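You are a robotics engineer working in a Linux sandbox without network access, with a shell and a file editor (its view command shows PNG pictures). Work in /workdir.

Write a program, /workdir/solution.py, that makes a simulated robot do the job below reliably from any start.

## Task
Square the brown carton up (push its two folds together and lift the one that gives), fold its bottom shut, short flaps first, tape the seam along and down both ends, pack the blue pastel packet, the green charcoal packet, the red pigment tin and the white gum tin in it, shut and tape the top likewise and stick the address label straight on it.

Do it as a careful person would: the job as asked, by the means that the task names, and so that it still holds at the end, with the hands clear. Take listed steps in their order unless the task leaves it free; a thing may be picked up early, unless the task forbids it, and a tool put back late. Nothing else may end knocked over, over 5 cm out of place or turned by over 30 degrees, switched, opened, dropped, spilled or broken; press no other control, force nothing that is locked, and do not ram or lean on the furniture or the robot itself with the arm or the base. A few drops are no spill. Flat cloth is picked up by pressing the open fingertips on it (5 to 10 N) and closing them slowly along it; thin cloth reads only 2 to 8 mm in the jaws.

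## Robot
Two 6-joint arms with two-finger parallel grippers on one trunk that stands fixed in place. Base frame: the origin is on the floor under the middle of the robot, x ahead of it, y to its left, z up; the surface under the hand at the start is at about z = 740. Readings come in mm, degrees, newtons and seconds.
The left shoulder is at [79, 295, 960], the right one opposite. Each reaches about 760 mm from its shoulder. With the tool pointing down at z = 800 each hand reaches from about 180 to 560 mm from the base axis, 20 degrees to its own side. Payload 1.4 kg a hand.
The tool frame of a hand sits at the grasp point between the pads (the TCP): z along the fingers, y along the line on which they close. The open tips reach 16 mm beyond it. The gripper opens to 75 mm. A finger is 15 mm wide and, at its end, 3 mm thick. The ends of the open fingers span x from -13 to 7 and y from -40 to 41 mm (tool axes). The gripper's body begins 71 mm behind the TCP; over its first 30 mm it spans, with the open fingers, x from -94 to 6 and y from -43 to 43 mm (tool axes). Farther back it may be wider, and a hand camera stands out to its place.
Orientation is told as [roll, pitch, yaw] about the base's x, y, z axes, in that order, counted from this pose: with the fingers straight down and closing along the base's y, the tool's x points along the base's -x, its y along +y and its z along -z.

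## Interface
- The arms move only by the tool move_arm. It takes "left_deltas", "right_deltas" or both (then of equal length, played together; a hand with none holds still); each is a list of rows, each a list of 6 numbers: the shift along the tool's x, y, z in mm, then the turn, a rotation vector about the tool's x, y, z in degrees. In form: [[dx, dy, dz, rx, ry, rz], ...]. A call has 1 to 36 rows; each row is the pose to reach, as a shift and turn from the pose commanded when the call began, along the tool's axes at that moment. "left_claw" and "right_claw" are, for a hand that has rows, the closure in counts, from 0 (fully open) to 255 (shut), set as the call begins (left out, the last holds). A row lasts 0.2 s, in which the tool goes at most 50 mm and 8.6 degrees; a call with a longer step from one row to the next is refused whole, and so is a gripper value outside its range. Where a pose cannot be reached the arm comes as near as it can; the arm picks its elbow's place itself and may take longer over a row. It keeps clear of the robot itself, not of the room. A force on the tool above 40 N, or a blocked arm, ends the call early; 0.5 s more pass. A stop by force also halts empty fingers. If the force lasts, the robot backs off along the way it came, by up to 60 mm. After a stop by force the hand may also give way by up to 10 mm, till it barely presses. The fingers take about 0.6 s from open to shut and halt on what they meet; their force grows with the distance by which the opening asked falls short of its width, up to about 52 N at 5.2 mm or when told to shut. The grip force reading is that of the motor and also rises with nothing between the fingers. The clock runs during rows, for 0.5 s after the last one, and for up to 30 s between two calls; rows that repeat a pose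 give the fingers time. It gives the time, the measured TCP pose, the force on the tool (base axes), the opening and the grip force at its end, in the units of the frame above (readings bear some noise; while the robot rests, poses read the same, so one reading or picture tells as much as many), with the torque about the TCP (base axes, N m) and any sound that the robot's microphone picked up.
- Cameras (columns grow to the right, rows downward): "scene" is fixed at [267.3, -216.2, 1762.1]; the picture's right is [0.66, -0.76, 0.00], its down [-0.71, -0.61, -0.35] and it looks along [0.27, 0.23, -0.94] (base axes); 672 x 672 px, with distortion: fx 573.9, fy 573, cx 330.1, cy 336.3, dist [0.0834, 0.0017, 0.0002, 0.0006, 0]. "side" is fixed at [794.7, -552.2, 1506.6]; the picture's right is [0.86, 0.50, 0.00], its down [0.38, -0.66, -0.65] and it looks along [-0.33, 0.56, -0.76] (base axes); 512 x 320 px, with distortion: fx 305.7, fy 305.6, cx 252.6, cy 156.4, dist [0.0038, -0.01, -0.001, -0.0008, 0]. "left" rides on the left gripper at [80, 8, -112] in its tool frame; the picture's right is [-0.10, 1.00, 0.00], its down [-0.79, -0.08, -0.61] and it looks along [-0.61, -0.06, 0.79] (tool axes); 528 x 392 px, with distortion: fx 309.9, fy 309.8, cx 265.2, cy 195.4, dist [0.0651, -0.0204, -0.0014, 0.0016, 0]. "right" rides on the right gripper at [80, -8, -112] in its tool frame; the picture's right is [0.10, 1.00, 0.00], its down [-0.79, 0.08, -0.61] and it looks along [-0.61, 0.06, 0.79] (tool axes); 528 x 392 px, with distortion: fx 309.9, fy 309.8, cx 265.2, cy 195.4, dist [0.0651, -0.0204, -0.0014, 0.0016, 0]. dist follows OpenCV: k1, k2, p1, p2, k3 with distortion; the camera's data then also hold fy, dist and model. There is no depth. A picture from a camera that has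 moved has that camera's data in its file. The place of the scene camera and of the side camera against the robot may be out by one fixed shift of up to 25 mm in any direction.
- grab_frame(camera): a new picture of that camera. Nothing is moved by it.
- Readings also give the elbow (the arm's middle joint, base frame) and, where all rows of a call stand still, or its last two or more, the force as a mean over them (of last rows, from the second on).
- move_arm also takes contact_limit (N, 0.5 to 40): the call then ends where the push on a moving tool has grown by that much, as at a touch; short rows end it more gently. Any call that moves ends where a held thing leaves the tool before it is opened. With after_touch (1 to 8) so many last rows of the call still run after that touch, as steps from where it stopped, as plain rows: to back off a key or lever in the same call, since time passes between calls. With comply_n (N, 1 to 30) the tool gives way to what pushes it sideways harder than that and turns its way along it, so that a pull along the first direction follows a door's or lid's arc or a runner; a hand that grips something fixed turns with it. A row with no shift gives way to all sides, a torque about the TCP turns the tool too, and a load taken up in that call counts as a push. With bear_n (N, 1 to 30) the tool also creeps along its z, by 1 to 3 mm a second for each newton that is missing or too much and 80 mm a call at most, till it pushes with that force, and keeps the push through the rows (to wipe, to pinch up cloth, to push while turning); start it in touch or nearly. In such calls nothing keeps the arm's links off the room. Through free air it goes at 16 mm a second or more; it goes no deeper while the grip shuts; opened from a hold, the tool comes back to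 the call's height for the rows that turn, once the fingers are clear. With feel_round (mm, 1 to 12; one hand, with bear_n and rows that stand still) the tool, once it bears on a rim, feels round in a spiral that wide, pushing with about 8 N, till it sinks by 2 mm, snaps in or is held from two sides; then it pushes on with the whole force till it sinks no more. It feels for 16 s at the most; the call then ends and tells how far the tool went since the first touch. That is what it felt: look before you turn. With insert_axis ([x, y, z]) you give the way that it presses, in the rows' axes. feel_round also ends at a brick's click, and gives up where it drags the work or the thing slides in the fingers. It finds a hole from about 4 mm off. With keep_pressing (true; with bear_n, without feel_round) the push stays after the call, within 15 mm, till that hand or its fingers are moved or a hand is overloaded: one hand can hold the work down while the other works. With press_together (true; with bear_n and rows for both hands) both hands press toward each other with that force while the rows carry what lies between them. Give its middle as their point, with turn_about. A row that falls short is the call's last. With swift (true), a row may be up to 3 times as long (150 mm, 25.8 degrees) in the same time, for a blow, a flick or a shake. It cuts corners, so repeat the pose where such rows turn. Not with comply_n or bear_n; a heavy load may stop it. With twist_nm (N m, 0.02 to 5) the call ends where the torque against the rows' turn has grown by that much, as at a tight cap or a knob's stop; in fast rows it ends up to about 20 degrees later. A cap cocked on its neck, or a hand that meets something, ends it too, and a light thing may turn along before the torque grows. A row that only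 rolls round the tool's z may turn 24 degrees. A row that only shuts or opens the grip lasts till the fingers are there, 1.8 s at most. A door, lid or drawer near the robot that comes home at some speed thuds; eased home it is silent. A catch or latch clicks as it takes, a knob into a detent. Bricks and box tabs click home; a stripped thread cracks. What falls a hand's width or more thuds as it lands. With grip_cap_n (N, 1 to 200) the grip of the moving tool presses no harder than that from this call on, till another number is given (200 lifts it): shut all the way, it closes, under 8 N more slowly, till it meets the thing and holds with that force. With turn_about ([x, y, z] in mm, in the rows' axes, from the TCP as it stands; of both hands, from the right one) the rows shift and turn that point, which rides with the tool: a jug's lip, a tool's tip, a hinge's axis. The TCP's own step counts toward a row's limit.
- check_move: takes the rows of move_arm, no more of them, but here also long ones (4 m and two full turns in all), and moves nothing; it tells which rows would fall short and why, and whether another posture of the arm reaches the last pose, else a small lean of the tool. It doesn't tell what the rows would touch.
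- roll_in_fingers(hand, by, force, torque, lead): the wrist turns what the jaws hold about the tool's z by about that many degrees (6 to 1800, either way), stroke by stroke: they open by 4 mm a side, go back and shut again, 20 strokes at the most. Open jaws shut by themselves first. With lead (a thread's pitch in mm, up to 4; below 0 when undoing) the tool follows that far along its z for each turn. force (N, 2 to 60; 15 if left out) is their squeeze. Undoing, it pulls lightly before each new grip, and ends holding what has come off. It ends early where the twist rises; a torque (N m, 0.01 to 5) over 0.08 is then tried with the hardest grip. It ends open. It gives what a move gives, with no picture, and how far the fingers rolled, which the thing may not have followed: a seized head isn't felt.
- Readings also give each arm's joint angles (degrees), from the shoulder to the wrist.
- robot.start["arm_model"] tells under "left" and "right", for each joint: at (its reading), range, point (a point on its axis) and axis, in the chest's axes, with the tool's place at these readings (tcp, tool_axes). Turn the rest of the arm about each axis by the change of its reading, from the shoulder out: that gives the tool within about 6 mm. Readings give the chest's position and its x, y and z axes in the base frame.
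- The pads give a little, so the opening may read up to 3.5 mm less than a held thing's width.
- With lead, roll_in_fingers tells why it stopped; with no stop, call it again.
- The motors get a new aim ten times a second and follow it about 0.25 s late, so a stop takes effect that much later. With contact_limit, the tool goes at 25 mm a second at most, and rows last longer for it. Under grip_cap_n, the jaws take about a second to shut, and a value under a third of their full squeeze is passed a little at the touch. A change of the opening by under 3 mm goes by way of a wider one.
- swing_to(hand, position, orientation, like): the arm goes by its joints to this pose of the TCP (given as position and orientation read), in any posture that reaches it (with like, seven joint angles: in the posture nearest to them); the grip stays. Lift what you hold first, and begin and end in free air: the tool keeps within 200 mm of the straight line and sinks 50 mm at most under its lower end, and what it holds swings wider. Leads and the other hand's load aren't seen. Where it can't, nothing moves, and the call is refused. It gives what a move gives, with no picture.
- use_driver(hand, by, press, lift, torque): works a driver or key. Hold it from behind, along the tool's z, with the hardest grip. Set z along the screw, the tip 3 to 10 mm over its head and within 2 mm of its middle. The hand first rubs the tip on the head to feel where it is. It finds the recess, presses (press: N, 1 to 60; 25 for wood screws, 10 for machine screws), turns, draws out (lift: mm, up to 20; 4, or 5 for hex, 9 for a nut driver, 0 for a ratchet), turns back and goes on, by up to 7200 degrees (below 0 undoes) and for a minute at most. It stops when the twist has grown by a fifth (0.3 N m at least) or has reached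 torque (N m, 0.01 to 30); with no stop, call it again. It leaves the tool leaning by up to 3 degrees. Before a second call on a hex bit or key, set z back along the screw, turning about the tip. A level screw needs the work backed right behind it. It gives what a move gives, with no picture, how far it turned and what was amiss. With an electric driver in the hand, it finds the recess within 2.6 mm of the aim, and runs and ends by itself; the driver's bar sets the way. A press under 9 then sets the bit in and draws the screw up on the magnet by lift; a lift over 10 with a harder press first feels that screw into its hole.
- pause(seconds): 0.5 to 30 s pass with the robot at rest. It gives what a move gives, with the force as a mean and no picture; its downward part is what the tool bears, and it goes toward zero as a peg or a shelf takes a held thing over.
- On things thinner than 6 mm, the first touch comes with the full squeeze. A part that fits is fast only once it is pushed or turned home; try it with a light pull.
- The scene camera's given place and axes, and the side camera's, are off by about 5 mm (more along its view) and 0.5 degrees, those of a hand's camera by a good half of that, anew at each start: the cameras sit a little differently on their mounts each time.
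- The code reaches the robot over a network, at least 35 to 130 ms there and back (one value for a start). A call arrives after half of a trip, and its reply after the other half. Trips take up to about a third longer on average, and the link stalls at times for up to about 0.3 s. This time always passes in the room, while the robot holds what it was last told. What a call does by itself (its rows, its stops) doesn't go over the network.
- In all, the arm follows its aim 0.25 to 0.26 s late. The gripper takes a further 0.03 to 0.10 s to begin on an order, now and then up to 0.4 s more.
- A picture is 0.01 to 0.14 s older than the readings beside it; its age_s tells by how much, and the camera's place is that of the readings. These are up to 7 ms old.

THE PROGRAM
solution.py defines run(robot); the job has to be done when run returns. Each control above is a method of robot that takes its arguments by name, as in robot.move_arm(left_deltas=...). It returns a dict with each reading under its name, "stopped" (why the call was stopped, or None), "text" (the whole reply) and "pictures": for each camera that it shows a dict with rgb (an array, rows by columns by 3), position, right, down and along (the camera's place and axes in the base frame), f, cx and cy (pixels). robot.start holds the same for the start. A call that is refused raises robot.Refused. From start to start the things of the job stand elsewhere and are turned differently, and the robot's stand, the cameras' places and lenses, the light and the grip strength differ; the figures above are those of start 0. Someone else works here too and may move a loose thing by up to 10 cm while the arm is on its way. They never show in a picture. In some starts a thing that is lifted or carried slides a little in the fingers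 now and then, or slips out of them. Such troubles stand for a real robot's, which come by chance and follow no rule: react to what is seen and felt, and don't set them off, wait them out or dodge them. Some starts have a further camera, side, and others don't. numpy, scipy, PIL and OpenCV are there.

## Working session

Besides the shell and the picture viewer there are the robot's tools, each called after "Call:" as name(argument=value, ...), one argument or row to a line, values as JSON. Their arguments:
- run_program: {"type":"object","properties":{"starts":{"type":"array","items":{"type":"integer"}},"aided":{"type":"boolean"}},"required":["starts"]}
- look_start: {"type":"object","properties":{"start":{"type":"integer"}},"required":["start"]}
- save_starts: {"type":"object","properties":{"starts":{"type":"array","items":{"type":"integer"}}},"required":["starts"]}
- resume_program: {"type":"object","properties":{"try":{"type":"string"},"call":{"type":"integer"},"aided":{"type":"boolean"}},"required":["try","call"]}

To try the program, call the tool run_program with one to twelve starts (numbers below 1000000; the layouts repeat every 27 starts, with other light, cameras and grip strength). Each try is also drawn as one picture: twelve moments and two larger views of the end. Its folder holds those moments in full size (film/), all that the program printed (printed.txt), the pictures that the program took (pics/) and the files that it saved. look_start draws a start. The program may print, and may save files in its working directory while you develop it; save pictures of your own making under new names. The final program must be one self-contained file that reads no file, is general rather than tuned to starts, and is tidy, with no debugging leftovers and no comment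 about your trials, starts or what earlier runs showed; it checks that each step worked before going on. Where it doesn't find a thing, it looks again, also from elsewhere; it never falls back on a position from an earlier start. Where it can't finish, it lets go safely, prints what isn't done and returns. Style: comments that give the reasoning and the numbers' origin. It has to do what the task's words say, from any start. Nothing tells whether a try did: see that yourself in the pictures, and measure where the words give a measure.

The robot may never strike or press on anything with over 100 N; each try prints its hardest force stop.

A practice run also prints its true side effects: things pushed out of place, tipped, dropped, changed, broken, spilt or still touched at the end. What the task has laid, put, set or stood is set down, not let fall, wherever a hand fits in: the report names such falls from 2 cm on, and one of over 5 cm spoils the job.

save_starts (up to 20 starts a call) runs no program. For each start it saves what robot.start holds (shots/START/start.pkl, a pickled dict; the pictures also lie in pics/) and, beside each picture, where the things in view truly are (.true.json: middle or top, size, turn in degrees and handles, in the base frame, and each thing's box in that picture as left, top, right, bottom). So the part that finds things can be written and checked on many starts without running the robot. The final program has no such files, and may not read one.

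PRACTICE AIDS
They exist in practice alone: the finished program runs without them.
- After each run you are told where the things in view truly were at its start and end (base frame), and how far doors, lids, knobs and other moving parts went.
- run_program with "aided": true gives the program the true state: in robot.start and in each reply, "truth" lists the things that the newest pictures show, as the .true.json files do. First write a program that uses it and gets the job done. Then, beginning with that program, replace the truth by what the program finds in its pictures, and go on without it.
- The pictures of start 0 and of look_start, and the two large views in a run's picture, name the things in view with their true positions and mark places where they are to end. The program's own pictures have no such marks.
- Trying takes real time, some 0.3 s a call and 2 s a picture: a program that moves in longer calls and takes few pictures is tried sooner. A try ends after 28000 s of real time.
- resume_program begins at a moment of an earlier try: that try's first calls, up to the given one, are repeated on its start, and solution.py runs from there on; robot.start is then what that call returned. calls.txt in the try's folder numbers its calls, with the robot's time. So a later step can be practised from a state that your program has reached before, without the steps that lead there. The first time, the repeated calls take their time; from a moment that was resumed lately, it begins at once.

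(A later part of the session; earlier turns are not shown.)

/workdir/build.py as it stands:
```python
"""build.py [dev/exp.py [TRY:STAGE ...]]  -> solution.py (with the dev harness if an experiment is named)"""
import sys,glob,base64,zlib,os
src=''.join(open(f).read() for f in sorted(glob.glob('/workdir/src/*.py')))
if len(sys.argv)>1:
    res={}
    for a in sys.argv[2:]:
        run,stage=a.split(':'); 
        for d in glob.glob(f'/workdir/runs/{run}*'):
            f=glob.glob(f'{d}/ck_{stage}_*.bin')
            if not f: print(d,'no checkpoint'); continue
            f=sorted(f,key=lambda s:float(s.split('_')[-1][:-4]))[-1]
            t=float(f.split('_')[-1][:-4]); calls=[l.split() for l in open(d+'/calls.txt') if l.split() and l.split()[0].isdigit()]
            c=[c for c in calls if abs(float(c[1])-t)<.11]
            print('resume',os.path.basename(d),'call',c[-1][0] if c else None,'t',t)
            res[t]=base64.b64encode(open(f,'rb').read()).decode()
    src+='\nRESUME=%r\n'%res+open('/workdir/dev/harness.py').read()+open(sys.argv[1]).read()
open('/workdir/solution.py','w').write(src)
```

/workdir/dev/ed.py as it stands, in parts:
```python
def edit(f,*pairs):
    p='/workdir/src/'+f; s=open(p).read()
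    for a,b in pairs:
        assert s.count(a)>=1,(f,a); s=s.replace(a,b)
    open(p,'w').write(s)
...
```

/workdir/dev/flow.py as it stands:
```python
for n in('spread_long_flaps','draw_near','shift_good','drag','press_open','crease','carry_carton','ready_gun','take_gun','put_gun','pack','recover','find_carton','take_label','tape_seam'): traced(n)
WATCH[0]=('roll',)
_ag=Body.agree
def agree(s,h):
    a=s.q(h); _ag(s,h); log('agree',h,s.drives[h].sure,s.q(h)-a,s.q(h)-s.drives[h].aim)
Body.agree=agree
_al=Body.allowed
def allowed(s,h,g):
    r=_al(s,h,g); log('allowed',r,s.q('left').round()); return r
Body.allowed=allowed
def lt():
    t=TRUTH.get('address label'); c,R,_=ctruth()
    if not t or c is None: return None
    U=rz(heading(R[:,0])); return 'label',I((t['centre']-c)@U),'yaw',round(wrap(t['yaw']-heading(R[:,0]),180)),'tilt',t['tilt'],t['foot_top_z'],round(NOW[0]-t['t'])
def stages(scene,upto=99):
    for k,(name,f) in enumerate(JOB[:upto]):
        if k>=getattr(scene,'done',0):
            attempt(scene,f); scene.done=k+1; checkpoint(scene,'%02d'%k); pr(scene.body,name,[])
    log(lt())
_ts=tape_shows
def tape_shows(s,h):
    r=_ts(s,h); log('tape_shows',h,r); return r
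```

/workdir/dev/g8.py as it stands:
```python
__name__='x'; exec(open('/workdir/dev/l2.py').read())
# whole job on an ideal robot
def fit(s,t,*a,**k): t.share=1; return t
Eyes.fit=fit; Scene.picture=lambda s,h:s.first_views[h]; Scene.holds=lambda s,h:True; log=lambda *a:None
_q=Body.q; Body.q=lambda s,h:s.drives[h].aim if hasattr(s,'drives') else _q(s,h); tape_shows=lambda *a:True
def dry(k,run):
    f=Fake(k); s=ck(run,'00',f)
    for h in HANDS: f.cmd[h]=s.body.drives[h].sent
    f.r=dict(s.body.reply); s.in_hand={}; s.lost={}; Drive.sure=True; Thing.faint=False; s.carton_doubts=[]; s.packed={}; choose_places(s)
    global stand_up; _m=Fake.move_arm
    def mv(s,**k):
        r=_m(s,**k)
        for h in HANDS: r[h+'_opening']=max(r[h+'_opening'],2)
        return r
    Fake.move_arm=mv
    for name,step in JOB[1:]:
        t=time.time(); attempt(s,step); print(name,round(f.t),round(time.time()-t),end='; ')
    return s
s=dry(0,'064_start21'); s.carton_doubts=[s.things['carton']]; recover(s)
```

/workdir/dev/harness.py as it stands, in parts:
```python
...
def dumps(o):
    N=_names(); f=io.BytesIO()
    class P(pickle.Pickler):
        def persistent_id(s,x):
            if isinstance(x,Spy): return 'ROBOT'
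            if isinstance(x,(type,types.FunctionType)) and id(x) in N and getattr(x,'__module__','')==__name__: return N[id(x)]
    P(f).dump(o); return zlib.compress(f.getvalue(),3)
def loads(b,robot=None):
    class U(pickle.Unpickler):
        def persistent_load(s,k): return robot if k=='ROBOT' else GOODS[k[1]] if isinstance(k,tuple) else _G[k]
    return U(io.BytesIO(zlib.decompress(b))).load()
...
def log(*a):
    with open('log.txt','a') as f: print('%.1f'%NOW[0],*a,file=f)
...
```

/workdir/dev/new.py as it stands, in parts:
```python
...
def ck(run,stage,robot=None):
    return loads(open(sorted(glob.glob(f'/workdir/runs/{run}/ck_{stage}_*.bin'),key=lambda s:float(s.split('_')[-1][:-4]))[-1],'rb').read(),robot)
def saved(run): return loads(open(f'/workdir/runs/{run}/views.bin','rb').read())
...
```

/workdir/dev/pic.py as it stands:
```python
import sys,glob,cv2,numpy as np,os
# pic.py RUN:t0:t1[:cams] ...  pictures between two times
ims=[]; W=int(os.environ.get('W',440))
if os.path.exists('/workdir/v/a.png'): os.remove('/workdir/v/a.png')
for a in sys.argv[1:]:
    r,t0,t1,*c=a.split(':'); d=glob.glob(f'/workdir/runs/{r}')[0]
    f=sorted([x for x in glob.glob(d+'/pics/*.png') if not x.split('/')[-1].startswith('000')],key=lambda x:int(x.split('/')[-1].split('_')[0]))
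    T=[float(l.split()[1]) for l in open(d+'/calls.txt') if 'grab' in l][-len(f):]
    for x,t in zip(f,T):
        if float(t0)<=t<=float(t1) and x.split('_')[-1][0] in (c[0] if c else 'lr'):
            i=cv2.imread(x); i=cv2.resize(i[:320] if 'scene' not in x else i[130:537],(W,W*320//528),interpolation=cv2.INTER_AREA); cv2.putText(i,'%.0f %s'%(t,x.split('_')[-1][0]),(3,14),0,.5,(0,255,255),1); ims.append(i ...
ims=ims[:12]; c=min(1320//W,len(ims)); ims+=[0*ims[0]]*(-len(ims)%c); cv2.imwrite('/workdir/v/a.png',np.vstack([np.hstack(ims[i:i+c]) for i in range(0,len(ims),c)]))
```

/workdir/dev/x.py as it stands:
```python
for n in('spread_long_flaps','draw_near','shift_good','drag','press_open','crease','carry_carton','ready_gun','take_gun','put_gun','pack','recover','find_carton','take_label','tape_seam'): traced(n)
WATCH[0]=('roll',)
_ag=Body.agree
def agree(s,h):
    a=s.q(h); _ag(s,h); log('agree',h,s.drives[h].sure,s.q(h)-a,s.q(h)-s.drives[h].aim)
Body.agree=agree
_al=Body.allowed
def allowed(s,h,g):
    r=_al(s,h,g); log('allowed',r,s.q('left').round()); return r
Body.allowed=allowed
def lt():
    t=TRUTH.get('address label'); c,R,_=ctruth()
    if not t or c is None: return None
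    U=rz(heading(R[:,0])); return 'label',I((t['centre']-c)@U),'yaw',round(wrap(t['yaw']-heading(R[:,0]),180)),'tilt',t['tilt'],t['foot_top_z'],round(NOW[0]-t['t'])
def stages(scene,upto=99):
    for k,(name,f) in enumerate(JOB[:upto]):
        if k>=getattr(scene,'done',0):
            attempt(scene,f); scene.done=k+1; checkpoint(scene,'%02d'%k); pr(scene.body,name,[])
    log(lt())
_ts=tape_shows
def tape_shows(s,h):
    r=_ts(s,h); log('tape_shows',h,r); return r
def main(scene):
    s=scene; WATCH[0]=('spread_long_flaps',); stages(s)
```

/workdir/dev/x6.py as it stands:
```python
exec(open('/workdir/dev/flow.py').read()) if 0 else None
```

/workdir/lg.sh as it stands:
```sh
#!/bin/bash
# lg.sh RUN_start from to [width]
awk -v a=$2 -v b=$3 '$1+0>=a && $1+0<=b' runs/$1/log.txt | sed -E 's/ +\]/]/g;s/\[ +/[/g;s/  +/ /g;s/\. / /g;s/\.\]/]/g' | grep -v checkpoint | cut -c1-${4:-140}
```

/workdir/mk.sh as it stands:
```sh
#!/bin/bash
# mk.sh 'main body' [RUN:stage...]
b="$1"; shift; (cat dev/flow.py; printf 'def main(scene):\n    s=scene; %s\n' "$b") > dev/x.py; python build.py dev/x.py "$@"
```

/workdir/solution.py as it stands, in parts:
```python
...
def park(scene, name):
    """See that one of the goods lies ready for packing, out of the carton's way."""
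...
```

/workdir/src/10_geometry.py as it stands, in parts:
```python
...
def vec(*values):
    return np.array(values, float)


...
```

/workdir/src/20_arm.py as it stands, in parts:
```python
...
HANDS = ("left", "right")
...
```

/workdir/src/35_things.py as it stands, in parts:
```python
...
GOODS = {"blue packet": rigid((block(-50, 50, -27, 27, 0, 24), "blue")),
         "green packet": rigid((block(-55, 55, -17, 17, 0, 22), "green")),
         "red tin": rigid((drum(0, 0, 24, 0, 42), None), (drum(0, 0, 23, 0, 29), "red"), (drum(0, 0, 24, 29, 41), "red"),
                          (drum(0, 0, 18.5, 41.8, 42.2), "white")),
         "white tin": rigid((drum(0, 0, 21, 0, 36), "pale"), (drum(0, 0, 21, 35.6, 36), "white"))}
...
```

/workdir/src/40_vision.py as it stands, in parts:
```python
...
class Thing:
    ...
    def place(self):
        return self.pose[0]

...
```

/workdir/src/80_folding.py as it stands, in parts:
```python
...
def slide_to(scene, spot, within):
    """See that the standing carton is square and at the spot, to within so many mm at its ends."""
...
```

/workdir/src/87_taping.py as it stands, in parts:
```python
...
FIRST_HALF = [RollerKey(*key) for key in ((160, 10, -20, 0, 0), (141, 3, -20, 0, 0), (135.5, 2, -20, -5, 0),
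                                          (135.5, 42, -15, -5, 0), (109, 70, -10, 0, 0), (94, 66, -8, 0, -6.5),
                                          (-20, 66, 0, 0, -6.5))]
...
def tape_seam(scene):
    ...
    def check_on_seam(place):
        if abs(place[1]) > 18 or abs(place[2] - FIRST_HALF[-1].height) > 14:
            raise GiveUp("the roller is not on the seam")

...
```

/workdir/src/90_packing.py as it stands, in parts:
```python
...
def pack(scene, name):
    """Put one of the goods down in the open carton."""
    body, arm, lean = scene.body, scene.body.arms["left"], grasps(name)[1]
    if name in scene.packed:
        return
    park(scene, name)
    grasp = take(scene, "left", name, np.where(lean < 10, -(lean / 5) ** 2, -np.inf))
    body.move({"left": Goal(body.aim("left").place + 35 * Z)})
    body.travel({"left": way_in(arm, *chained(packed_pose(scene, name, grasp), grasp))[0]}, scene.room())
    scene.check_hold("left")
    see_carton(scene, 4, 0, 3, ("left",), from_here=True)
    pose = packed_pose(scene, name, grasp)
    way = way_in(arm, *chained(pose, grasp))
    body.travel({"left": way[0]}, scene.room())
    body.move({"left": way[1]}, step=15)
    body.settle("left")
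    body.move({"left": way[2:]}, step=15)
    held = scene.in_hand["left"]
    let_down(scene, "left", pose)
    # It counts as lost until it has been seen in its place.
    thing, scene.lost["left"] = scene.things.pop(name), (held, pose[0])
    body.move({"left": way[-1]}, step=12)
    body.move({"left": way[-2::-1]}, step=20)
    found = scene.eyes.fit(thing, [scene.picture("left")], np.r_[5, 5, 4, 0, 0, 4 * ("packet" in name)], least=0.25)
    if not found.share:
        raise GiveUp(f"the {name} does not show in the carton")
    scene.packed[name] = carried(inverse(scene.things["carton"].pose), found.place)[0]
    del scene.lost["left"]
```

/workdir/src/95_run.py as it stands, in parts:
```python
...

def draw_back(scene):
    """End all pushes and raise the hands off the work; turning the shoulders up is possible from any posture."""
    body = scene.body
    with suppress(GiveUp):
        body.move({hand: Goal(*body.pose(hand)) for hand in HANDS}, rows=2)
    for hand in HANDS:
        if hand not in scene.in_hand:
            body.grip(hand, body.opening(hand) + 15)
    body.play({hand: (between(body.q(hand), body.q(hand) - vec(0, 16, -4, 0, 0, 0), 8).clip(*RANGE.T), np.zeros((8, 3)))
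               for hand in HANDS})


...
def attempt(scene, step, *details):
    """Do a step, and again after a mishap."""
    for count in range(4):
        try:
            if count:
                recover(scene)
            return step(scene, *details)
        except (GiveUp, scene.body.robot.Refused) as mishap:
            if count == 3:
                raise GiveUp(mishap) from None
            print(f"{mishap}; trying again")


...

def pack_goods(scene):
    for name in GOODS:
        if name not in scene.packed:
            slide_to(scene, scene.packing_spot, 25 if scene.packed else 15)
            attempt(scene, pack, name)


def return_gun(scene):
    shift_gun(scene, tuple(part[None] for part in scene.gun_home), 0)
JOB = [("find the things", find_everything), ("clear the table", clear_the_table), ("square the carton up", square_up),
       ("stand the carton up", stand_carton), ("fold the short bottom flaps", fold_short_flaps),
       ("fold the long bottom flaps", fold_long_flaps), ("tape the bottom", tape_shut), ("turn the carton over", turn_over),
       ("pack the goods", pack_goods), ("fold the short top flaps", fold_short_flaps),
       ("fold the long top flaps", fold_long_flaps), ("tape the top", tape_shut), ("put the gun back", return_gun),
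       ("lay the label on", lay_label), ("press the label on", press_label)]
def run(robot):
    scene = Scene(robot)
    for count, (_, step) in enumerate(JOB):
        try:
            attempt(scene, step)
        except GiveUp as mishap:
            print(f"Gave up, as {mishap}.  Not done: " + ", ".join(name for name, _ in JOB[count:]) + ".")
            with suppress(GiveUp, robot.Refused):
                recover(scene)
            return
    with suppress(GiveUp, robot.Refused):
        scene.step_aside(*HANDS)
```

View /workdir/v/a.png

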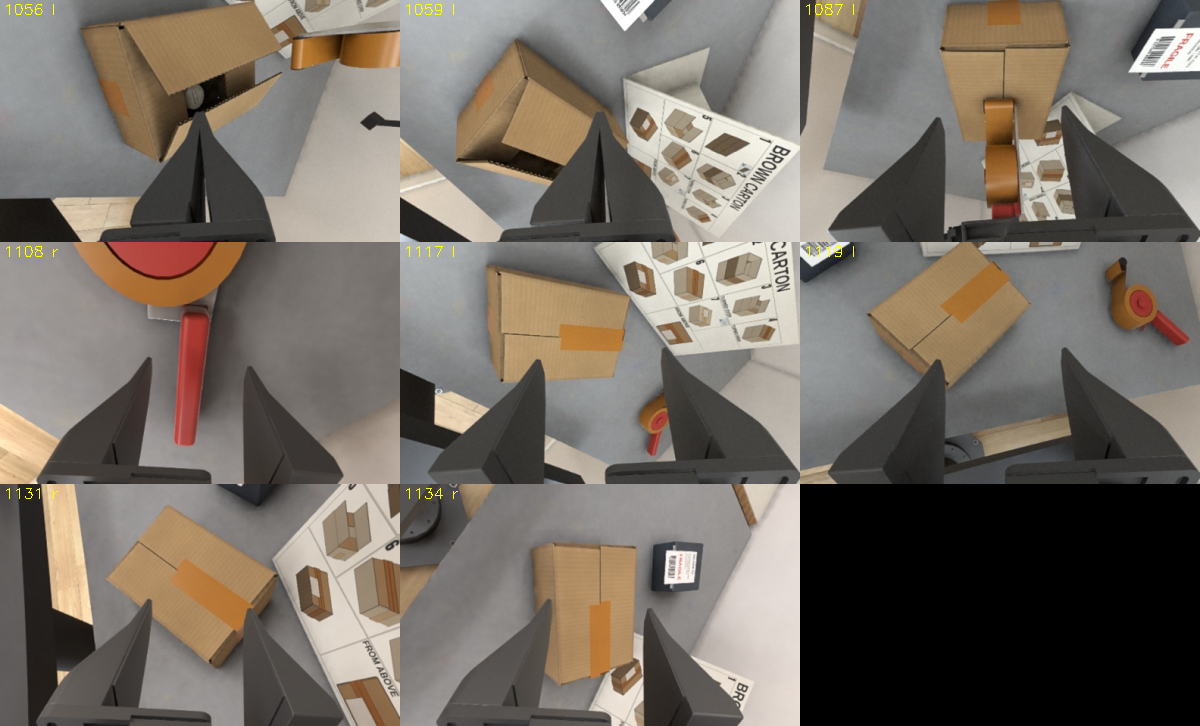

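```bash
cd /workdir && cat > /tmp/e.py <<'E'
exec(open('/workdir/dev/ed.py').read())
edit('87_taping.py',
('''        if abs(place[1]) > 18 or abs(place[2] - FIRST_HALF[-1].height) > 14:
''','''        # A gun that gives in the fingers makes the roller seem lower than it is.
        if abs(place[1]) > 20 or not -22 < place[2] - FIRST_HALF[-1].height < 14:
'''))
edit('90_packing.py',
('''        return
    park(scene, name)
''','''        return
    slide_to(scene, scene.packing_spot, 25 if scene.packed else 15)
    park(scene, name)
'''))
edit('95_run.py',
('''def pack_goods(scene):
    for name in GOODS:
        if name not in scene.packed:
            slide_to(scene, scene.packing_spot, 25 if scene.packed else 15)
            attempt(scene, pack, name)


''',''),
('''    for count in range(4):
        try:''','''    for count in range(TRIES):
        try:'''),
('if count == 3:','if count == TRIES - 1:'),
('''def draw_back(scene):''','''TRIES = 5


def draw_back(scene):'''),
('''("pack the goods", pack_goods), ("fold''','''*[(f"pack the {name}", pack, name) for name in GOODS], ("fold'''),
('''    for count, (_, step) in enumerate(JOB):
        try:
            attempt(scene, step)
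''','''    for count, (_, step, *details) in enumerate(JOB):
        try:
            attempt(scene, step, *details)
'''),
('", ".join(name for name, _ in JOB[count:])','", ".join(entry[0] for entry in JOB[count:])'))
s=open('/workdir/dev/flow.py').read().replace('(name,f) in','(name,f,*d) in').replace('attempt(scene,f);','attempt(scene,f,*d);').replace("'pack','recover'","'recover'")
open('/workdir/dev/flow.py','w').write(s)
E
python /tmp/e.py; grep -a -B3 -A3 "was blocked" runs/078_start39/log.txt | cut -c1-260; awk '$1>515&&$1<535' runs/078_start39/moves.txt | cut -c1-200; cat dev/g8.py | tail -12
cat > dev/t26.py <<'E'
exec(open('/workdir/dev/new.py').read())
V,T=saved('078_start39'); s=ck('078_start39','07')
green=s.things['green packet']
v,err,cov,things=loads([b for t,n,b in V if 877<t<878][0])
s.things=things; s.things['green packet']=green; s.packed={'blue packet':vec(4,33,-40)}; s.done=9
for h in HANDS: s.body.drives[h].sure=False
open('/workdir/runs/078_start39/ck_99_877.80.bin','wb').write(dumps(s))
E
python dev/t26.py; ./mk.sh "b=s.body; b.reply=b.robot.start; [setattr(b.drives[h],a,b.q(h)) for h in HANDS for a in ('aim','sent')]; b.arms['left'].opening=72; s.step_aside(*HANDS); stages(s,12)" 078_start39:99
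```

```text
484.1 fit 1 share 0.74 [ 605.8 -624.9  769. ] 24.8 moved [-1.9  0.8  0. ] 
503.6 fit 2 share 0.55 [ 578.3 -209.8 1176.9] -141.4 moved [0. 0. 0.] [ 4.4 -0.9 -1.9  0.1 -0.  -0.6]
511.4 fit 2 share 0.67 [420.7 -71.8 876.5] -42.1 moved [ 1.4 -0.3  0. ] [87.6  0.   0.   0.   0.  50.8 99.1 51.5 99.3]
524.4 STOP stopped in row 3 (right hand): the arm was blocked; the commanded pose is now the measured one [] [array([ 47.,  10.,   0., 106.,  27.,  93.,   7.]), array([ -7.,  28.,   0.,  87., -15.,  32.,  11.])]
527.7 heard rip
531.3 heard snap, rip
536.4 heard rip, rip, rip
515.1 travel<tape_seam L 362,-19,1012 e 1,-1,2 F 2,-2,-2 ft -3,3,-3 o 75 lag 11 q3 88;
516.1 settle<tape_seam L 361,-22,1010 e 0,-3,0 F 2,-2,-4 ft 0,-1,2 o 75 lag 11 q3 88;
517.1 settle<tape_seam L 361,-15,1011 e 0,3,0 F 1,0,-1 ft -3,4,-4 o 75 lag 7 q3 88;
518.1 settle<tape_seam L 362,-18,1009 e 1,0,-2 F 2,-2,-4 ft 0,0,2 o 75 lag 10 q3 88;
520.5 tape_seam<tape_shut L 357,-16,928 e -4,2,-2 F 2,-2,-17 ft 0,-1,18 o 74 lag 85 q3 106;
522.7 tape_seam<tape_shut R 536,-178,882 e -3,1,-5 F -1,-1,3 ft 1,0,-3 o 22 lag 17 q3 87;
524.4 settle<tape_seam R 534,-176,885 e 0,0,0 F -1,0,-3 ft 0,-1,-2 o 22 lag 0 q3 87;
526.2 roll<tape_seam R 534,-167,885 e 9,-1,5 F 0,1,-1 ft 7,-1,-2 o 22 lag 40 q3 93; L 357,-17,928 e -5,1,-3 F 2,-1,-15 ft -3,4,16 o 74 lag 74 q3 105;
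527.7 roll<tape_seam R 519,-152,887 e -2,10,9 F -3,4,-1 ft 9,-3,-4 o 22 lag 42 q3 95; L 358,-18,929 e -3,1,-2 F 3,-3,-15 ft -4,5,16 o 74 lag 60 q3 105;
529.7 roll<tape_seam R 515,-156,922 e -2,2,3 F -2,4,-2 ft 3,-3,-6 o 22 lag 44 q3 92; L 358,-17,928 e -4,1,-2 F 3,-3,-15 ft -3,5,16 o 74 lag 60 q3 105;
531.3 roll<tape_seam R 498,-143,950 e 1,-2,3 F 1,2,-4 ft 5,0,-2 o 22 lag 28 q3 96; L 357,-17,929 e -4,1,-2 F 2,-1,-15 ft -2,5,17 o 74 lag 75 q3 105;
532.7 roll<tape_seam R 491,-140,932 e 4,-9,-10 F 1,2,-7 ft 5,0,3 o 22 lag 3 q3 101; L 358,-17,929 e -3,1,-2 F 1,-1,-12 ft -2,3,14 o 74 lag 58 q3 105;
    for h in HANDS: f.cmd[h]=s.body.drives[h].sent
    f.r=dict(s.body.reply); s.in_hand={}; s.lost={}; Drive.sure=True; Thing.faint=False; s.carton_doubts=[]; s.packed={}; choose_places(s)
    global stand_up; _m=Fake.move_arm
    def mv(s,**k):
        r=_m(s,**k)
        for h in HANDS: r[h+'_opening']=max(r[h+'_opening'],2)
        return r
    Fake.move_arm=mv
    for name,step in JOB[1:]:
        t=time.time(); attempt(s,step); print(name,round(f.t),round(time.time()-t),end='; ')
    return s
s=dry(0,'064_start21'); s.carton_doubts=[s.things['carton']]; recover(s)
resume 078_start39 call 465 t 877.8
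```

```bash
cd /workdir && ./lg.sh 078_start39 530 640 150 | grep -av "heard rip$" | head -40; grep -ac "snap" runs/07[48]_*/log.txt
```

```text
531.3 heard snap, rip
536.4 heard rip, rip, rip
538.8 agree left True [0 -0.8 -0.1 1.2 0.2 0.3] [-0.1 0.3 -0.4 0.8 0.4 0.5]
542.6 fit 1 share 0.60 [421.1 -66.2 876.5] -42.2 moved [4.5 1.9 0] [87.6 0 0 0 0 90 99.1 90 99.3]
542.6 fit 1 share 0.48 [422.6 -65.9 876.5] -42.2 moved [2 5.9 0] [87.6 0 0 0 0 50.8 99.1 51.5 99.3]
542.6 fit 1 share 0.60 [422.2 -66.8 876.5] -42.2 moved [1.5 5 0] [87.6 0 0 0 0 90 99.1 90 99.3]
552.7 allowed True [17 55 54 78 40 65]
567.0 agree right True [0 -0.9 -1.7 3.8 -0.3 2.4] [-0 -0.2 0.4 -0.2 -1 0.9]
575.0 heard snap
578.0 > put_gun
587.6 fit 1 share 0.74 [602.4 -626.4 769] 25.0 moved [-3.3 -1.5 0] 
598.0 fit 2 share 0.59 [422.7 -68.2 876.5] -42.0 moved [-2.9 2.1 0] [87.9 0 0 0 0 88.8 99.7 89.2 98.6]
598.0 fit 2 share 0.59 [421.9 -67.8 876.5] -42.0 moved [0.8 -1.6 0] [87.9 0 0 0 0 88.8 99.7 89.2 98.6]
604.2 fit 1 share 0.63 [422.3 -67.3 876.5] -42.2 moved [-0.5 0.9 0] [87.9 0 0 0 0 88.8 99.7 89.2 98.6]
606.9 fit 1 share 0.50 [422.7 -68.2 876.5] -42.3 moved [0 0 0] [87.9 0 0 0 0 88.8 99.7 89.2 98.6]
609.5 fit 1 share 0.61 [424 -67.1 876.5] -42.0 moved [1.2 1.1 0] [87.9 0 0 0 0 88.8 99.7 89.2 98.6]
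609.5 tape_shows left True
618.1 fit 1 share 0.60 [422.2 -66.5 876.5] -41.7 moved [-0.5 1.7 0] [87.9 0 0 0 0 88.8 99.7 89.2 98.6]
620.9 fit 1 share 0.56 [421.4 -67.5 876.5] -41.7 moved [-1.3 0.7 0] [87.9 0 0 0 0 88.8 99.7 89.2 98.6]
624.1 fit 1 share 0.48 [426.8 -68.5 876.5] -42.0 moved [4.1 -0.2 0] [87.9 0 0 0 0 88.8 99.7 89.2 98.6]
626.2 fit 1 share 0.44 [418.2 -65.9 876.5] -43.3 moved [-4.5 2.3 0] [87.9 0 0 0 0 88.8 99.7 89.2 98.6]
630.0 fit 1 share 0.54 [423.9 -68.8 876.5] -41.5 moved [1.2 -0.6 0] [87.9 0 0 0 0 88.8 99.7 89.2 98.6]
630.0 tape_shows right True
630.0 tape the bottom | c 425,-57,877 hd -41 up 0,-100,0 bbf=90.4 fbf=90.4 lbf=98.9 lw=87.8 rbf=99.6 rw=87.8
630.0 > carry_carton
runs/074_start27/log.txt:2
runs/074_start30/log.txt:2
runs/074_start32/log.txt:1
runs/074_start33/log.txt:2
runs/074_start34/log.txt:2
runs/074_start35/log.txt:0
runs/074_start44/log.txt:2
runs/074_start51/log.txt:0
runs/078_start32/log.txt:2
runs/078_start35/log.txt:2
runs/078_start36/log.txt:2
runs/078_start37/log.txt:2
runs/078_start38/log.txt:3
runs/078_start39/log.txt:2
runs/078_start40/log.txt:3
runs/078_start51/log.txt:2
```

Call:
resume_program(
  try="078_start39",
  call=465,
  aided=true,
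)

```text
start 39: the program ran to its end; ended at 878 s after 0 calls; force stops 1, the hardest at 40 N; side effects: none; picture: runs/079_start39/film.png
truly, at the start (base frame, mm): brown carton middle [408.0, -218.0, 742.0], turned -54.0 degrees; blue pastel packet middle [438.0, 13.0, 752.0], turned -91.0 degrees; brown carton inside top [372.0, -245.0, 828.0], turned -54.0 degrees; green charcoal packet middle [331.0, 89.0, 751.0], turned -118.0 degrees; red pigment tin middle [497.0, 161.0, 761.0], turned -65.0 degrees; white gum tin middle [524.0, -9.0, 758.0], turned -179.0 degrees; address label middle [652.0, 63.0, 815.0], turned -72.0 degrees; brown carton left bottom flap middle [314.0, -243.0, 749.0], turned to 0.0 degrees (shut 90.0, open 0.0); brown carton front bottom flap middle [332.0, -274.0, 742.0], turned to 0.0 degrees (shut 90.0, open 0.0); brown carton left wall middle [387.0, -190.0, 749.0], turned to 2.0 degrees (shut 90.0, open 0.0); brown carton left top flap middle [459.0, -137.0, 749.0], turned to 0.0 degrees (shut 90.0, open 0.0); brown carton front top flap middle [483.0, -163.0, 742.0], turned to 0.0 degrees (shut 90.0, open 0.0); brown carton back bottom flap middle [433.0, -411.0, 752.0], turned to 0.0 degrees (shut 90.0, open 0.0); brown carton back wall middle [508.0, -355.0, 752.0], turned to 178.0 degrees (shut 90.0, open 0.0); brown carton right bottom flap middle [456.0, -437.0, 745.0], turned to -0.0 degrees (shut 90.0, open 0.0); brown carton back top flap middle [584.0, -300.0, 752.0], turned to 0.0 degrees (shut 90.0, open 0.0)
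truly, at the end (base frame, mm): brown carton middle [485.0, 28.0, 792.0], turned -87.0 degrees; blue pastel packet middle [431.0, 7.0, 758.0], turned -84.0 degrees; brown carton inside top [398.0, 23.0, 748.0], turned -87.0 degrees; green charcoal packet middle [485.0, 351.0, 751.0], turned -115.0 degrees; red pigment tin middle [436.0, 371.0, 763.0], turned -82.0 degrees; white gum tin middle [480.0, 240.0, 758.0], turned -103.0 degrees; address label middle [652.0, 63.0, 815.0], turned -72.0 degrees; brown carton left wall middle [391.0, 141.0, 792.0], turned to 87.8 degrees (shut 90.0, open 0.0); brown carton left top flap middle [391.0, 141.0, 882.0], turned to 0.8 degrees (shut 90.0, open 0.0); brown carton left bottom flap middle [395.0, 99.0, 749.0], turned to 94.6 degrees (shut 90.0, open 0.0); red tape gun middle [463.0, -630.0, 769.0], turned 26.0 degrees; brown carton front top flap middle [484.0, 28.0, 886.0], turned to 1.3 degrees (shut 90.0, open 0.0); brown carton front bottom flap middle [442.0, 25.0, 742.0], turned to 90.3 degrees (shut 90.0, open 0.0); brown carton back bottom flap middle [355.0, 14.0, 742.0], turned to 90.1 degrees (shut 90.0, open 0.0); brown carton back wall middle [312.0, 12.0, 792.0], turned to 92.2 degrees (shut 90.0, open 0.0); brown carton back top flap middle [312.0, 12.0, 886.0], turned to 0.6 degrees (shut 90.0, open 0.0)
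truly, parts that move: brown carton left bottom flap turns from 90 (shut) to 0 (open) degrees: 0 at the start, 0 to 163.6 on the way, 94.6 at the end; brown carton front bottom flap turns from 90 (shut) to 0 (open) degrees: 0 at the start, -7.7 to 90.5 on the way, 90.3 at the end; brown carton left wall turns from 90 (shut) to 0 (open) degrees: 2 at the start, 2 to 135 on the way, 87.8 at the end; brown carton left top flap turns from 90 (shut) to 0 (open) degrees: 0 at the start, 0 to 0.9 on the way, 0.8 at the end; brown carton front top flap turns from 90 (shut) to 0 (open) degrees: 0 at the start, 0 to 9.6 on the way, 1.3 at the end; brown carton back bottom flap turns from 90 (shut) to 0 (open) degrees: 0 at the start, -28.6 to 90.5 on the way, 90.1 at the end; brown carton back wall turns from 90 (shut) to 0 (open) degrees: 178 at the start, 45 to 178 on the way, 92.2 at the end; brown carton right bottom flap turns from 90 (shut) to 0 (open) degrees: -0 at the start, -0 to 164.9 on the way, 90 at the end
FAILED at 877.8 AttributeError: 'NoneType' object has no attribute 'start'
```

```bash
cd /workdir && sed -i "s/^for h in HANDS: s.body.drives/s.body.robot=Spy.__new__(Spy)\n&/" dev/t26.py && python dev/t26.py; ./mk.sh "b=s.body; b.reply=b.robot.start; [setattr(b.drives[h],a,b.q(h)) for h in HANDS for a in ('aim','sent')]; b.arms['left'].opening=72; s.step_aside(*HANDS); stages(s,12)" 078_start39:99; grep -a "heard" runs/078_start38/log.txt | tr '\n' ';'; echo; grep -a "heard" runs/074_start32/log.txt | tr '\n' ';'; echo; for f in runs/0[67]*/log.txt; do grep -aH "snap.*rip\|rip.*snap" $f; done; W=400 python dev/pic.py 078_start39:590:632:lr
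```

```text
resume 078_start39 call 465 t 877.8
462.8 heard rip;464.7 heard rip;466.3 heard rip;471.4 heard rip, rip, rip;487.9 heard rip;489.5 heard rip;491.7 heard rip;493.1 heard rip;495.9 heard rip;497.6 heard snap;1033.9 heard rip;1035.7 heard rip;1038.7 heard rip;1042.3 heard rip, rip, rip;1059.9 heard rip;1061.5 heard rip;1063.7 heard rip;1065.2 heard rip;1068.0 heard rip, snap, rip;1079.6 heard snap;
494.6 heard rip;496.3 heard rip;499.4 heard rip;503.1 heard rip, rip, rip;518.8 heard rip;520.5 heard rip;522.8 heard rip;524.3 heard rip;525.8 heard rip;527.3 heard rip;529.0 heard snap;
runs/060_start12/log.txt:1260.4 heard snap, rip, snap
runs/060_start13/log.txt:1151.6 heard snap, rip, snap
runs/060_start9/log.txt:1153.8 heard snap, rip, snap
runs/064_start17/log.txt:1156.8 heard snap, rip, snap
runs/064_start25/log.txt:992.4 heard snap, rip, snap
runs/064_start26/log.txt:943.8 heard snap, rip, snap
runs/067_start18/log.txt:523.8 heard rip, snap
runs/067_start18/log.txt:1051.0 heard rip, snap
runs/067_start19/log.txt:1106.7 heard snap, rip, snap
runs/067_start20/log.txt:1069.7 heard rip, snap, rip, snap
runs/067_start21/log.txt:1056.4 heard rip, snap
runs/067_start5/log.txt:530.0 heard snap, rip
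runs/069_start14/log.txt:1200.2 heard snap, rip, snap
runs/069_start22/log.txt:963.4 heard snap, rip, snap
runs/069_start8/log.txt:533.9 heard rip, snap
runs/069_start8/log.txt:1009.7 heard snap, rip, snap
runs/071_start29/log.txt:1034.9 heard snap, rip, snap
runs/071_start31/log.txt:1084.4 heard snap, rip, snap
runs/071_start44/log.txt:489.6 heard rip, snap, rip
runs/071_start44/log.txt:1211.5 heard rip, snap
runs/071_start52/log.txt:1109.7 heard snap, rip, snap
runs/071_start53/log.txt:515.7 heard rip, snap
runs/071_start53/log.txt:1035.9 heard rip, snap, rip, snap, rip, snap
runs/074_start27/log.txt:1034.1 heard snap, rip, snap
runs/074_start30/log.txt:957.2 heard snap, rip, snap
runs/074_start33/log.txt:971.4 heard snap, rip, snap
runs/074_start34/log.txt:1090.7 heard snap, rip, snap
runs/074_start44/log.txt:1036.9 heard snap, rip, snap
runs/078_start32/log.txt:1089.7 heard snap, rip, snap
runs/078_start35/log.txt:1135.9 heard snap, rip, snap
runs/078_start36/log.txt:1125.3 heard snap, rip, snap
runs/078_start37/log.txt:1047.4 heard snap, rip, snap
runs/078_start38/log.txt:1068.0 heard rip, snap, rip
runs/078_start39/log.txt:531.3 heard snap, rip
runs/078_start40/log.txt:1223.6 heard snap, rip, snap
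runs/078_start51/log.txt:1125.5 heard snap, rip, snap
```

View /workdir/v/a.png

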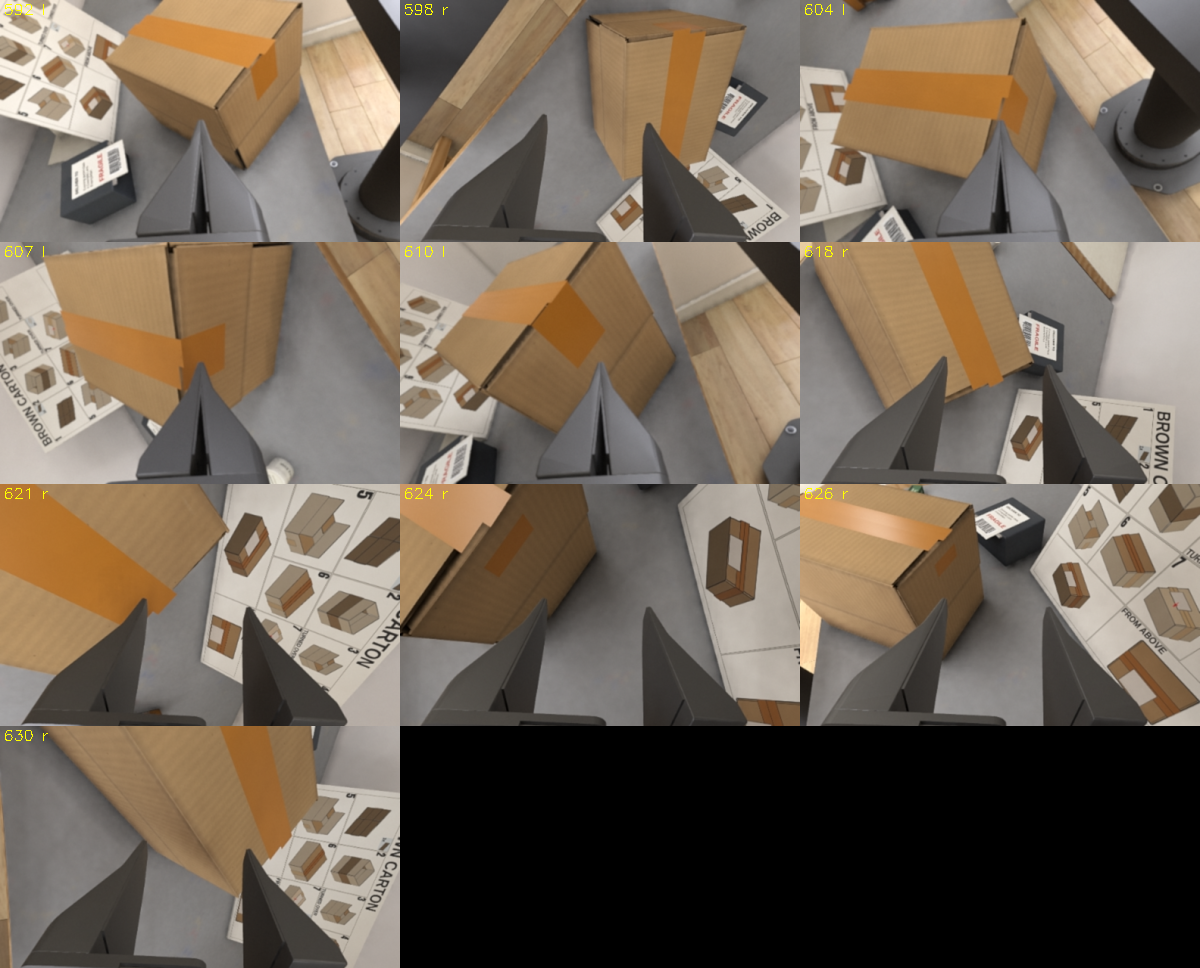

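Call:
resume_program(
  try="078_start39",
  call=465,
  aided=true,
)

```text
start 39: the program ran to its end; ended at 1106 s after 152 calls; force stops 0; side effects: none; picture: runs/080_start39/film.png
truly, at the start (base frame, mm): brown carton middle [408.0, -218.0, 742.0], turned -54.0 degrees; blue pastel packet middle [438.0, 13.0, 752.0], turned -91.0 degrees; brown carton inside top [372.0, -245.0, 828.0], turned -54.0 degrees; green charcoal packet middle [331.0, 89.0, 751.0], turned -118.0 degrees; red pigment tin middle [497.0, 161.0, 761.0], turned -65.0 degrees; white gum tin middle [524.0, -9.0, 758.0], turned -179.0 degrees; address label middle [652.0, 63.0, 815.0], turned -72.0 degrees; brown carton left bottom flap middle [314.0, -243.0, 749.0], turned to 0.0 degrees (shut 90.0, open 0.0); brown carton front bottom flap middle [332.0, -274.0, 742.0], turned to 0.0 degrees (shut 90.0, open 0.0); brown carton left wall middle [387.0, -190.0, 749.0], turned to 2.0 degrees (shut 90.0, open 0.0); brown carton left top flap middle [459.0, -137.0, 749.0], turned to 0.0 degrees (shut 90.0, open 0.0); brown carton front top flap middle [483.0, -163.0, 742.0], turned to 0.0 degrees (shut 90.0, open 0.0); brown carton back bottom flap middle [433.0, -411.0, 752.0], turned to 0.0 degrees (shut 90.0, open 0.0); brown carton back wall middle [508.0, -355.0, 752.0], turned to 178.0 degrees (shut 90.0, open 0.0); brown carton right bottom flap middle [456.0, -437.0, 745.0], turned to -0.0 degrees (shut 90.0, open 0.0); brown carton back top flap middle [584.0, -300.0, 752.0], turned to 0.0 degrees (shut 90.0, open 0.0)
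truly, at the end (base frame, mm): brown carton middle [489.0, 27.0, 792.0], turned -86.0 degrees; blue pastel packet middle [436.0, 6.0, 758.0], turned -83.0 degrees; brown carton inside top [403.0, 21.0, 748.0], turned -86.0 degrees; green charcoal packet middle [381.0, -9.0, 758.0], turned 93.0 degrees; red pigment tin middle [436.0, 20.0, 791.0], turned -151.0 degrees; white gum tin middle [372.0, 14.0, 785.0], turned -142.0 degrees; address label middle [652.0, 63.0, 815.0], turned -72.0 degrees; brown carton back top flap middle [317.0, 9.0, 886.0], turned to 0.5 degrees (shut 90.0, open 0.0); brown carton front top flap middle [490.0, 27.0, 886.0], turned to -1.0 degrees (shut 90.0, open 0.0); brown carton right top flap middle [411.0, -103.0, 882.0], turned to -0.3 degrees (shut 90.0, open 0.0); brown carton left top flap middle [394.0, 139.0, 882.0], turned to 0.7 degrees (shut 90.0, open 0.0); brown carton back wall middle [316.0, 9.0, 792.0], turned to 92.2 degrees (shut 90.0, open 0.0); brown carton right wall middle [411.0, -103.0, 792.0], turned to 87.8 degrees (shut 90.0, open 0.0); brown carton left wall middle [394.0, 140.0, 792.0], turned to 87.8 degrees (shut 90.0, open 0.0); brown carton back bottom flap middle [359.0, 12.0, 742.0], turned to 90.0 degrees (shut 90.0, open 0.0); brown carton right bottom flap middle [407.0, -60.0, 746.0], turned to 89.9 degrees (shut 90.0, open 0.0)
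truly, parts that move: brown carton left bottom flap turns from 90 (shut) to 0 (open) degrees: 0 at the start, 0 to 94.6 on the way, 94.5 at the end; brown carton front bottom flap turns from 90 (shut) to 0 (open) degrees: 0 at the start, 0 to 90.3 on the way, 90.2 at the end; brown carton left wall turns from 90 (shut) to 0 (open) degrees: 2 at the start, 2 to 87.8 on the way, 87.8 at the end; brown carton left top flap turns from 90 (shut) to 0 (open) degrees: 0 at the start, 0 to 0.8 on the way, 0.7 at the end; brown carton front top flap turns from 90 (shut) to 0 (open) degrees: 0 at the start, -1 to 1.3 on the way, -1 at the end; brown carton back bottom flap turns from 90 (shut) to 0 (open) degrees: 0 at the start, 0 to 90.1 on the way, 90 at the end; brown carton back wall turns from 90 (shut) to 0 (open) degrees: 178 at the start, 92.2 to 178 on the way, 92.2 at the end; brown carton right bottom flap turns from 90 (shut) to 0 (open) degrees: -0 at the start, -0 to 90 on the way, 89.9 at the end
the fingers met something on their way down to the green packet; trying again
the red tin was no longer in its place; trying again
```

```bash
cd /workdir && cat > dev/t27.py <<'E'
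import glob,re,sys
for d in sorted(sum([glob.glob('/workdir/runs/%s_start*'%a) for a in sys.argv[1:]],[])):
    try: M=[l.split() for l in open(d+'/moves.txt')]
    except: continue
    H={}
    for l in open(d+'/log.txt',errors='ignore'):
        if ' heard ' in l: H[l.split()[0]]=''.join(w[0] for w in l.split('heard ')[1].replace(',','').split()).replace('s','S')
    o='';last=-99
    for m in M:
        if m[1].startswith('roll<'):
            t=float(m[0])
            if t-last>100: o+='\n   %5d'%t
            elif t-last>8: o+=' |'
            last=t; o+=' %-4s'%H.get(m[0],'.')
    print(d.split('/')[-1],o.replace('\n','\n'+' '*8)[9:])
E
python dev/t27.py 069 071 074 078
```

```text
069_start1      531 .    r    r    .    r    rrr  | r    r    r    .    .    S    .   
             688 .    r    r    .    r    rrr  | r    r    r    .    r    S    .   
            1248 .    r    r    .    r    rrr  | r    r    r    .    r    S    .   
069_start11      370 .    r    r    .    r    rr   | r    r    r    r    r    S    .   
             928 .    r    r    .    r    rrr  | r    r    r    r    r    S    .   
069_start14      470 .    r    r    r    .    rrr  | r    r    r    .    .    S    .   
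             621 .    r    r    .    r    rr   | r    r    r    .    r    S    .   
            1164 .    r    r    r    .    rrr  | r    r    r    .    r    SrS  .   
069_start22      412 .    r    r    r    .    rr   | r    r    r    r    r    S    .   
             929 .    r    r    .    r    rrr  | r    r    .    r    r    SrS  .   
069_start23      451 .    r    r    r    .    rrr  | r    r    r    r    r    S    .   
             964 .    r    r    .    r    rrr  | r    r    .    r    r    S    .   
069_start5      493 .    r    r    r    .    rr   | r    r    r    .    r    S    .   
            1021 .    r    r    r    .    rrr  | r    r    .    .    r    S    .   
069_start7      419 .    r    r    .    r    rrr  | r    r    .    r    r    S    .   
            1323 .    r    r    r    .    rrr  | r    r    r    .    r    S    .   
069_start8      499 .    r    r    .    r    rrr  | r    r    .    r    r    rS   .   
             974 .    r    r    r    .    rrr  | r    r    r    r    r    SrS  .   
071_start27 
071_start29      475 .    r    r    r    .    rrr  | r    r    r    .    .    r    S    .   
             997 .    r    r    .    r    rrr  | r    r    r    .    r    r    SrS  .   
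071_start30      402 .    r    r    r    .    rrr  | rr   r    r    r    .    r    S    .   
071_start31      530 .    r    r    .    r    rrr  | r    r    r    .    .    r    S    .   
            1044 .    r    r    .    r    rrr  | r    r    r    r    .    r    SrS  .   
071_start44      479 .    r    r    .    r    rSr  | r    r    .    r    S    r    .   
             626 .    r    r    .    r    rr   | r    r    .    .    r    r    r    .    S    .   
            1176 .    r    r    .    r    rrr  | r    r    .    r    .    .    rS   .   
071_start51      465 .    r    r    .    r   
             583 .    r    r    .    r    rrr  | r    r    r    .    r    r    S    .   
            1129 .    r    r    .    r    rrr  | r    r    r    r    .    .    .    S    .   
071_start52      435 .    r    r    r    .    rrr  | r    r    r    r    .    r    S    .   
            1073 .    r    r    .    r    rrr  | r    r    .    r    .    r    SrS  .   
071_start53      474 .    r    r    r    .    rr   | r    r    r    r    .    r    rS   .   
             997 .    r    r    r    .    rrr  | r    r    .    r    .    r    rSrSrS .   
074_start27      463 .    r    r    r    .    rr   | r    r    r    r    .    r    S    .   
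             997 .    r    r    r    .    rrr  | r    r    r    r    .    r    SrS  .   
074_start30      409 .    r    r    r    .    rrr  | r    r    r    r    r    r    S    .   
             919 .    r    r    .    r    rrr  | r    r    r    r    .    r    SrS  .   
074_start32      493 .    r    r    .    r    rrr  | r    r    r    r    r    r    S    .   
074_start33      431 .    r    r    r    .    rrr  | r    r    r    r    .    r    S    .   
             933 .    r    r    r    .    rr   | r    r    r    r    .    r    SrS  .   
074_start34      448 .    r    r    .    r    rrr  | r    r    r    r    .    r    S    .   
            1053 .    r    r    r    .    rrr  | r    r    r    r    r    r    SrS  .   
074_start35 
074_start44      487 .    r    r    r    .    rr   | r    r    r    r    r    r    S    .   
            1000 .    r    r    r    .    rrr  | r    r    r    r    .    r    SrS  .   
074_start51 
078_start32      515 .    r    r    .    r    rrr  | r    r    r    r    r    r    S    .   
            1052 .    r    r    .    r    rrr  | r    r    r    r    .    r    SrS  .   
078_start35      543 .    r    .    .    r    rrr  | r    r    r    r    .    r    S    .   
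            1099 .    r    r    .    r    rrr  | r    r    r    r    .    r    SrS  .   
078_start36      504 .    r    r    r    .    rrr  | r    r    r    r    .    r    S    .   
            1090 .    r    r    .    r    rrr  | r    r    r    r    .    r    SrS  .   
078_start37      449 .    r    r    r    .    rrr  | r    r    r    r    .    r    S    .   
            1012 .    r    r    .    r    rrr  | r    r    r    r    .    r    SrS  .   
078_start38      461 .    r    r    r    .    rrr  | r    r    r    r    .    r    S    .   
            1032 .    r    r    .    r    rrr  | r    r    r    r    .    rSr  .   
078_start39      526 .    r    .    Sr   .    rrr  | r    r    r    r    .    .    r   
078_start40      455 .    r    r    .    r    rrr  | r    r    r    r    .    r    S    .   
            1073 .    r    r    .    r    rrr 
            1186 .    r    r    r    .    rrr  | r    r    r    r    .    r    SrS  .   
078_start51      502 .    r    r    .    r    rrr  | r    r    r    r    .    r    S    .   
            1086 .    r    r    .    r    rr   | r    r    r    r    .    r    SrS  .   
```

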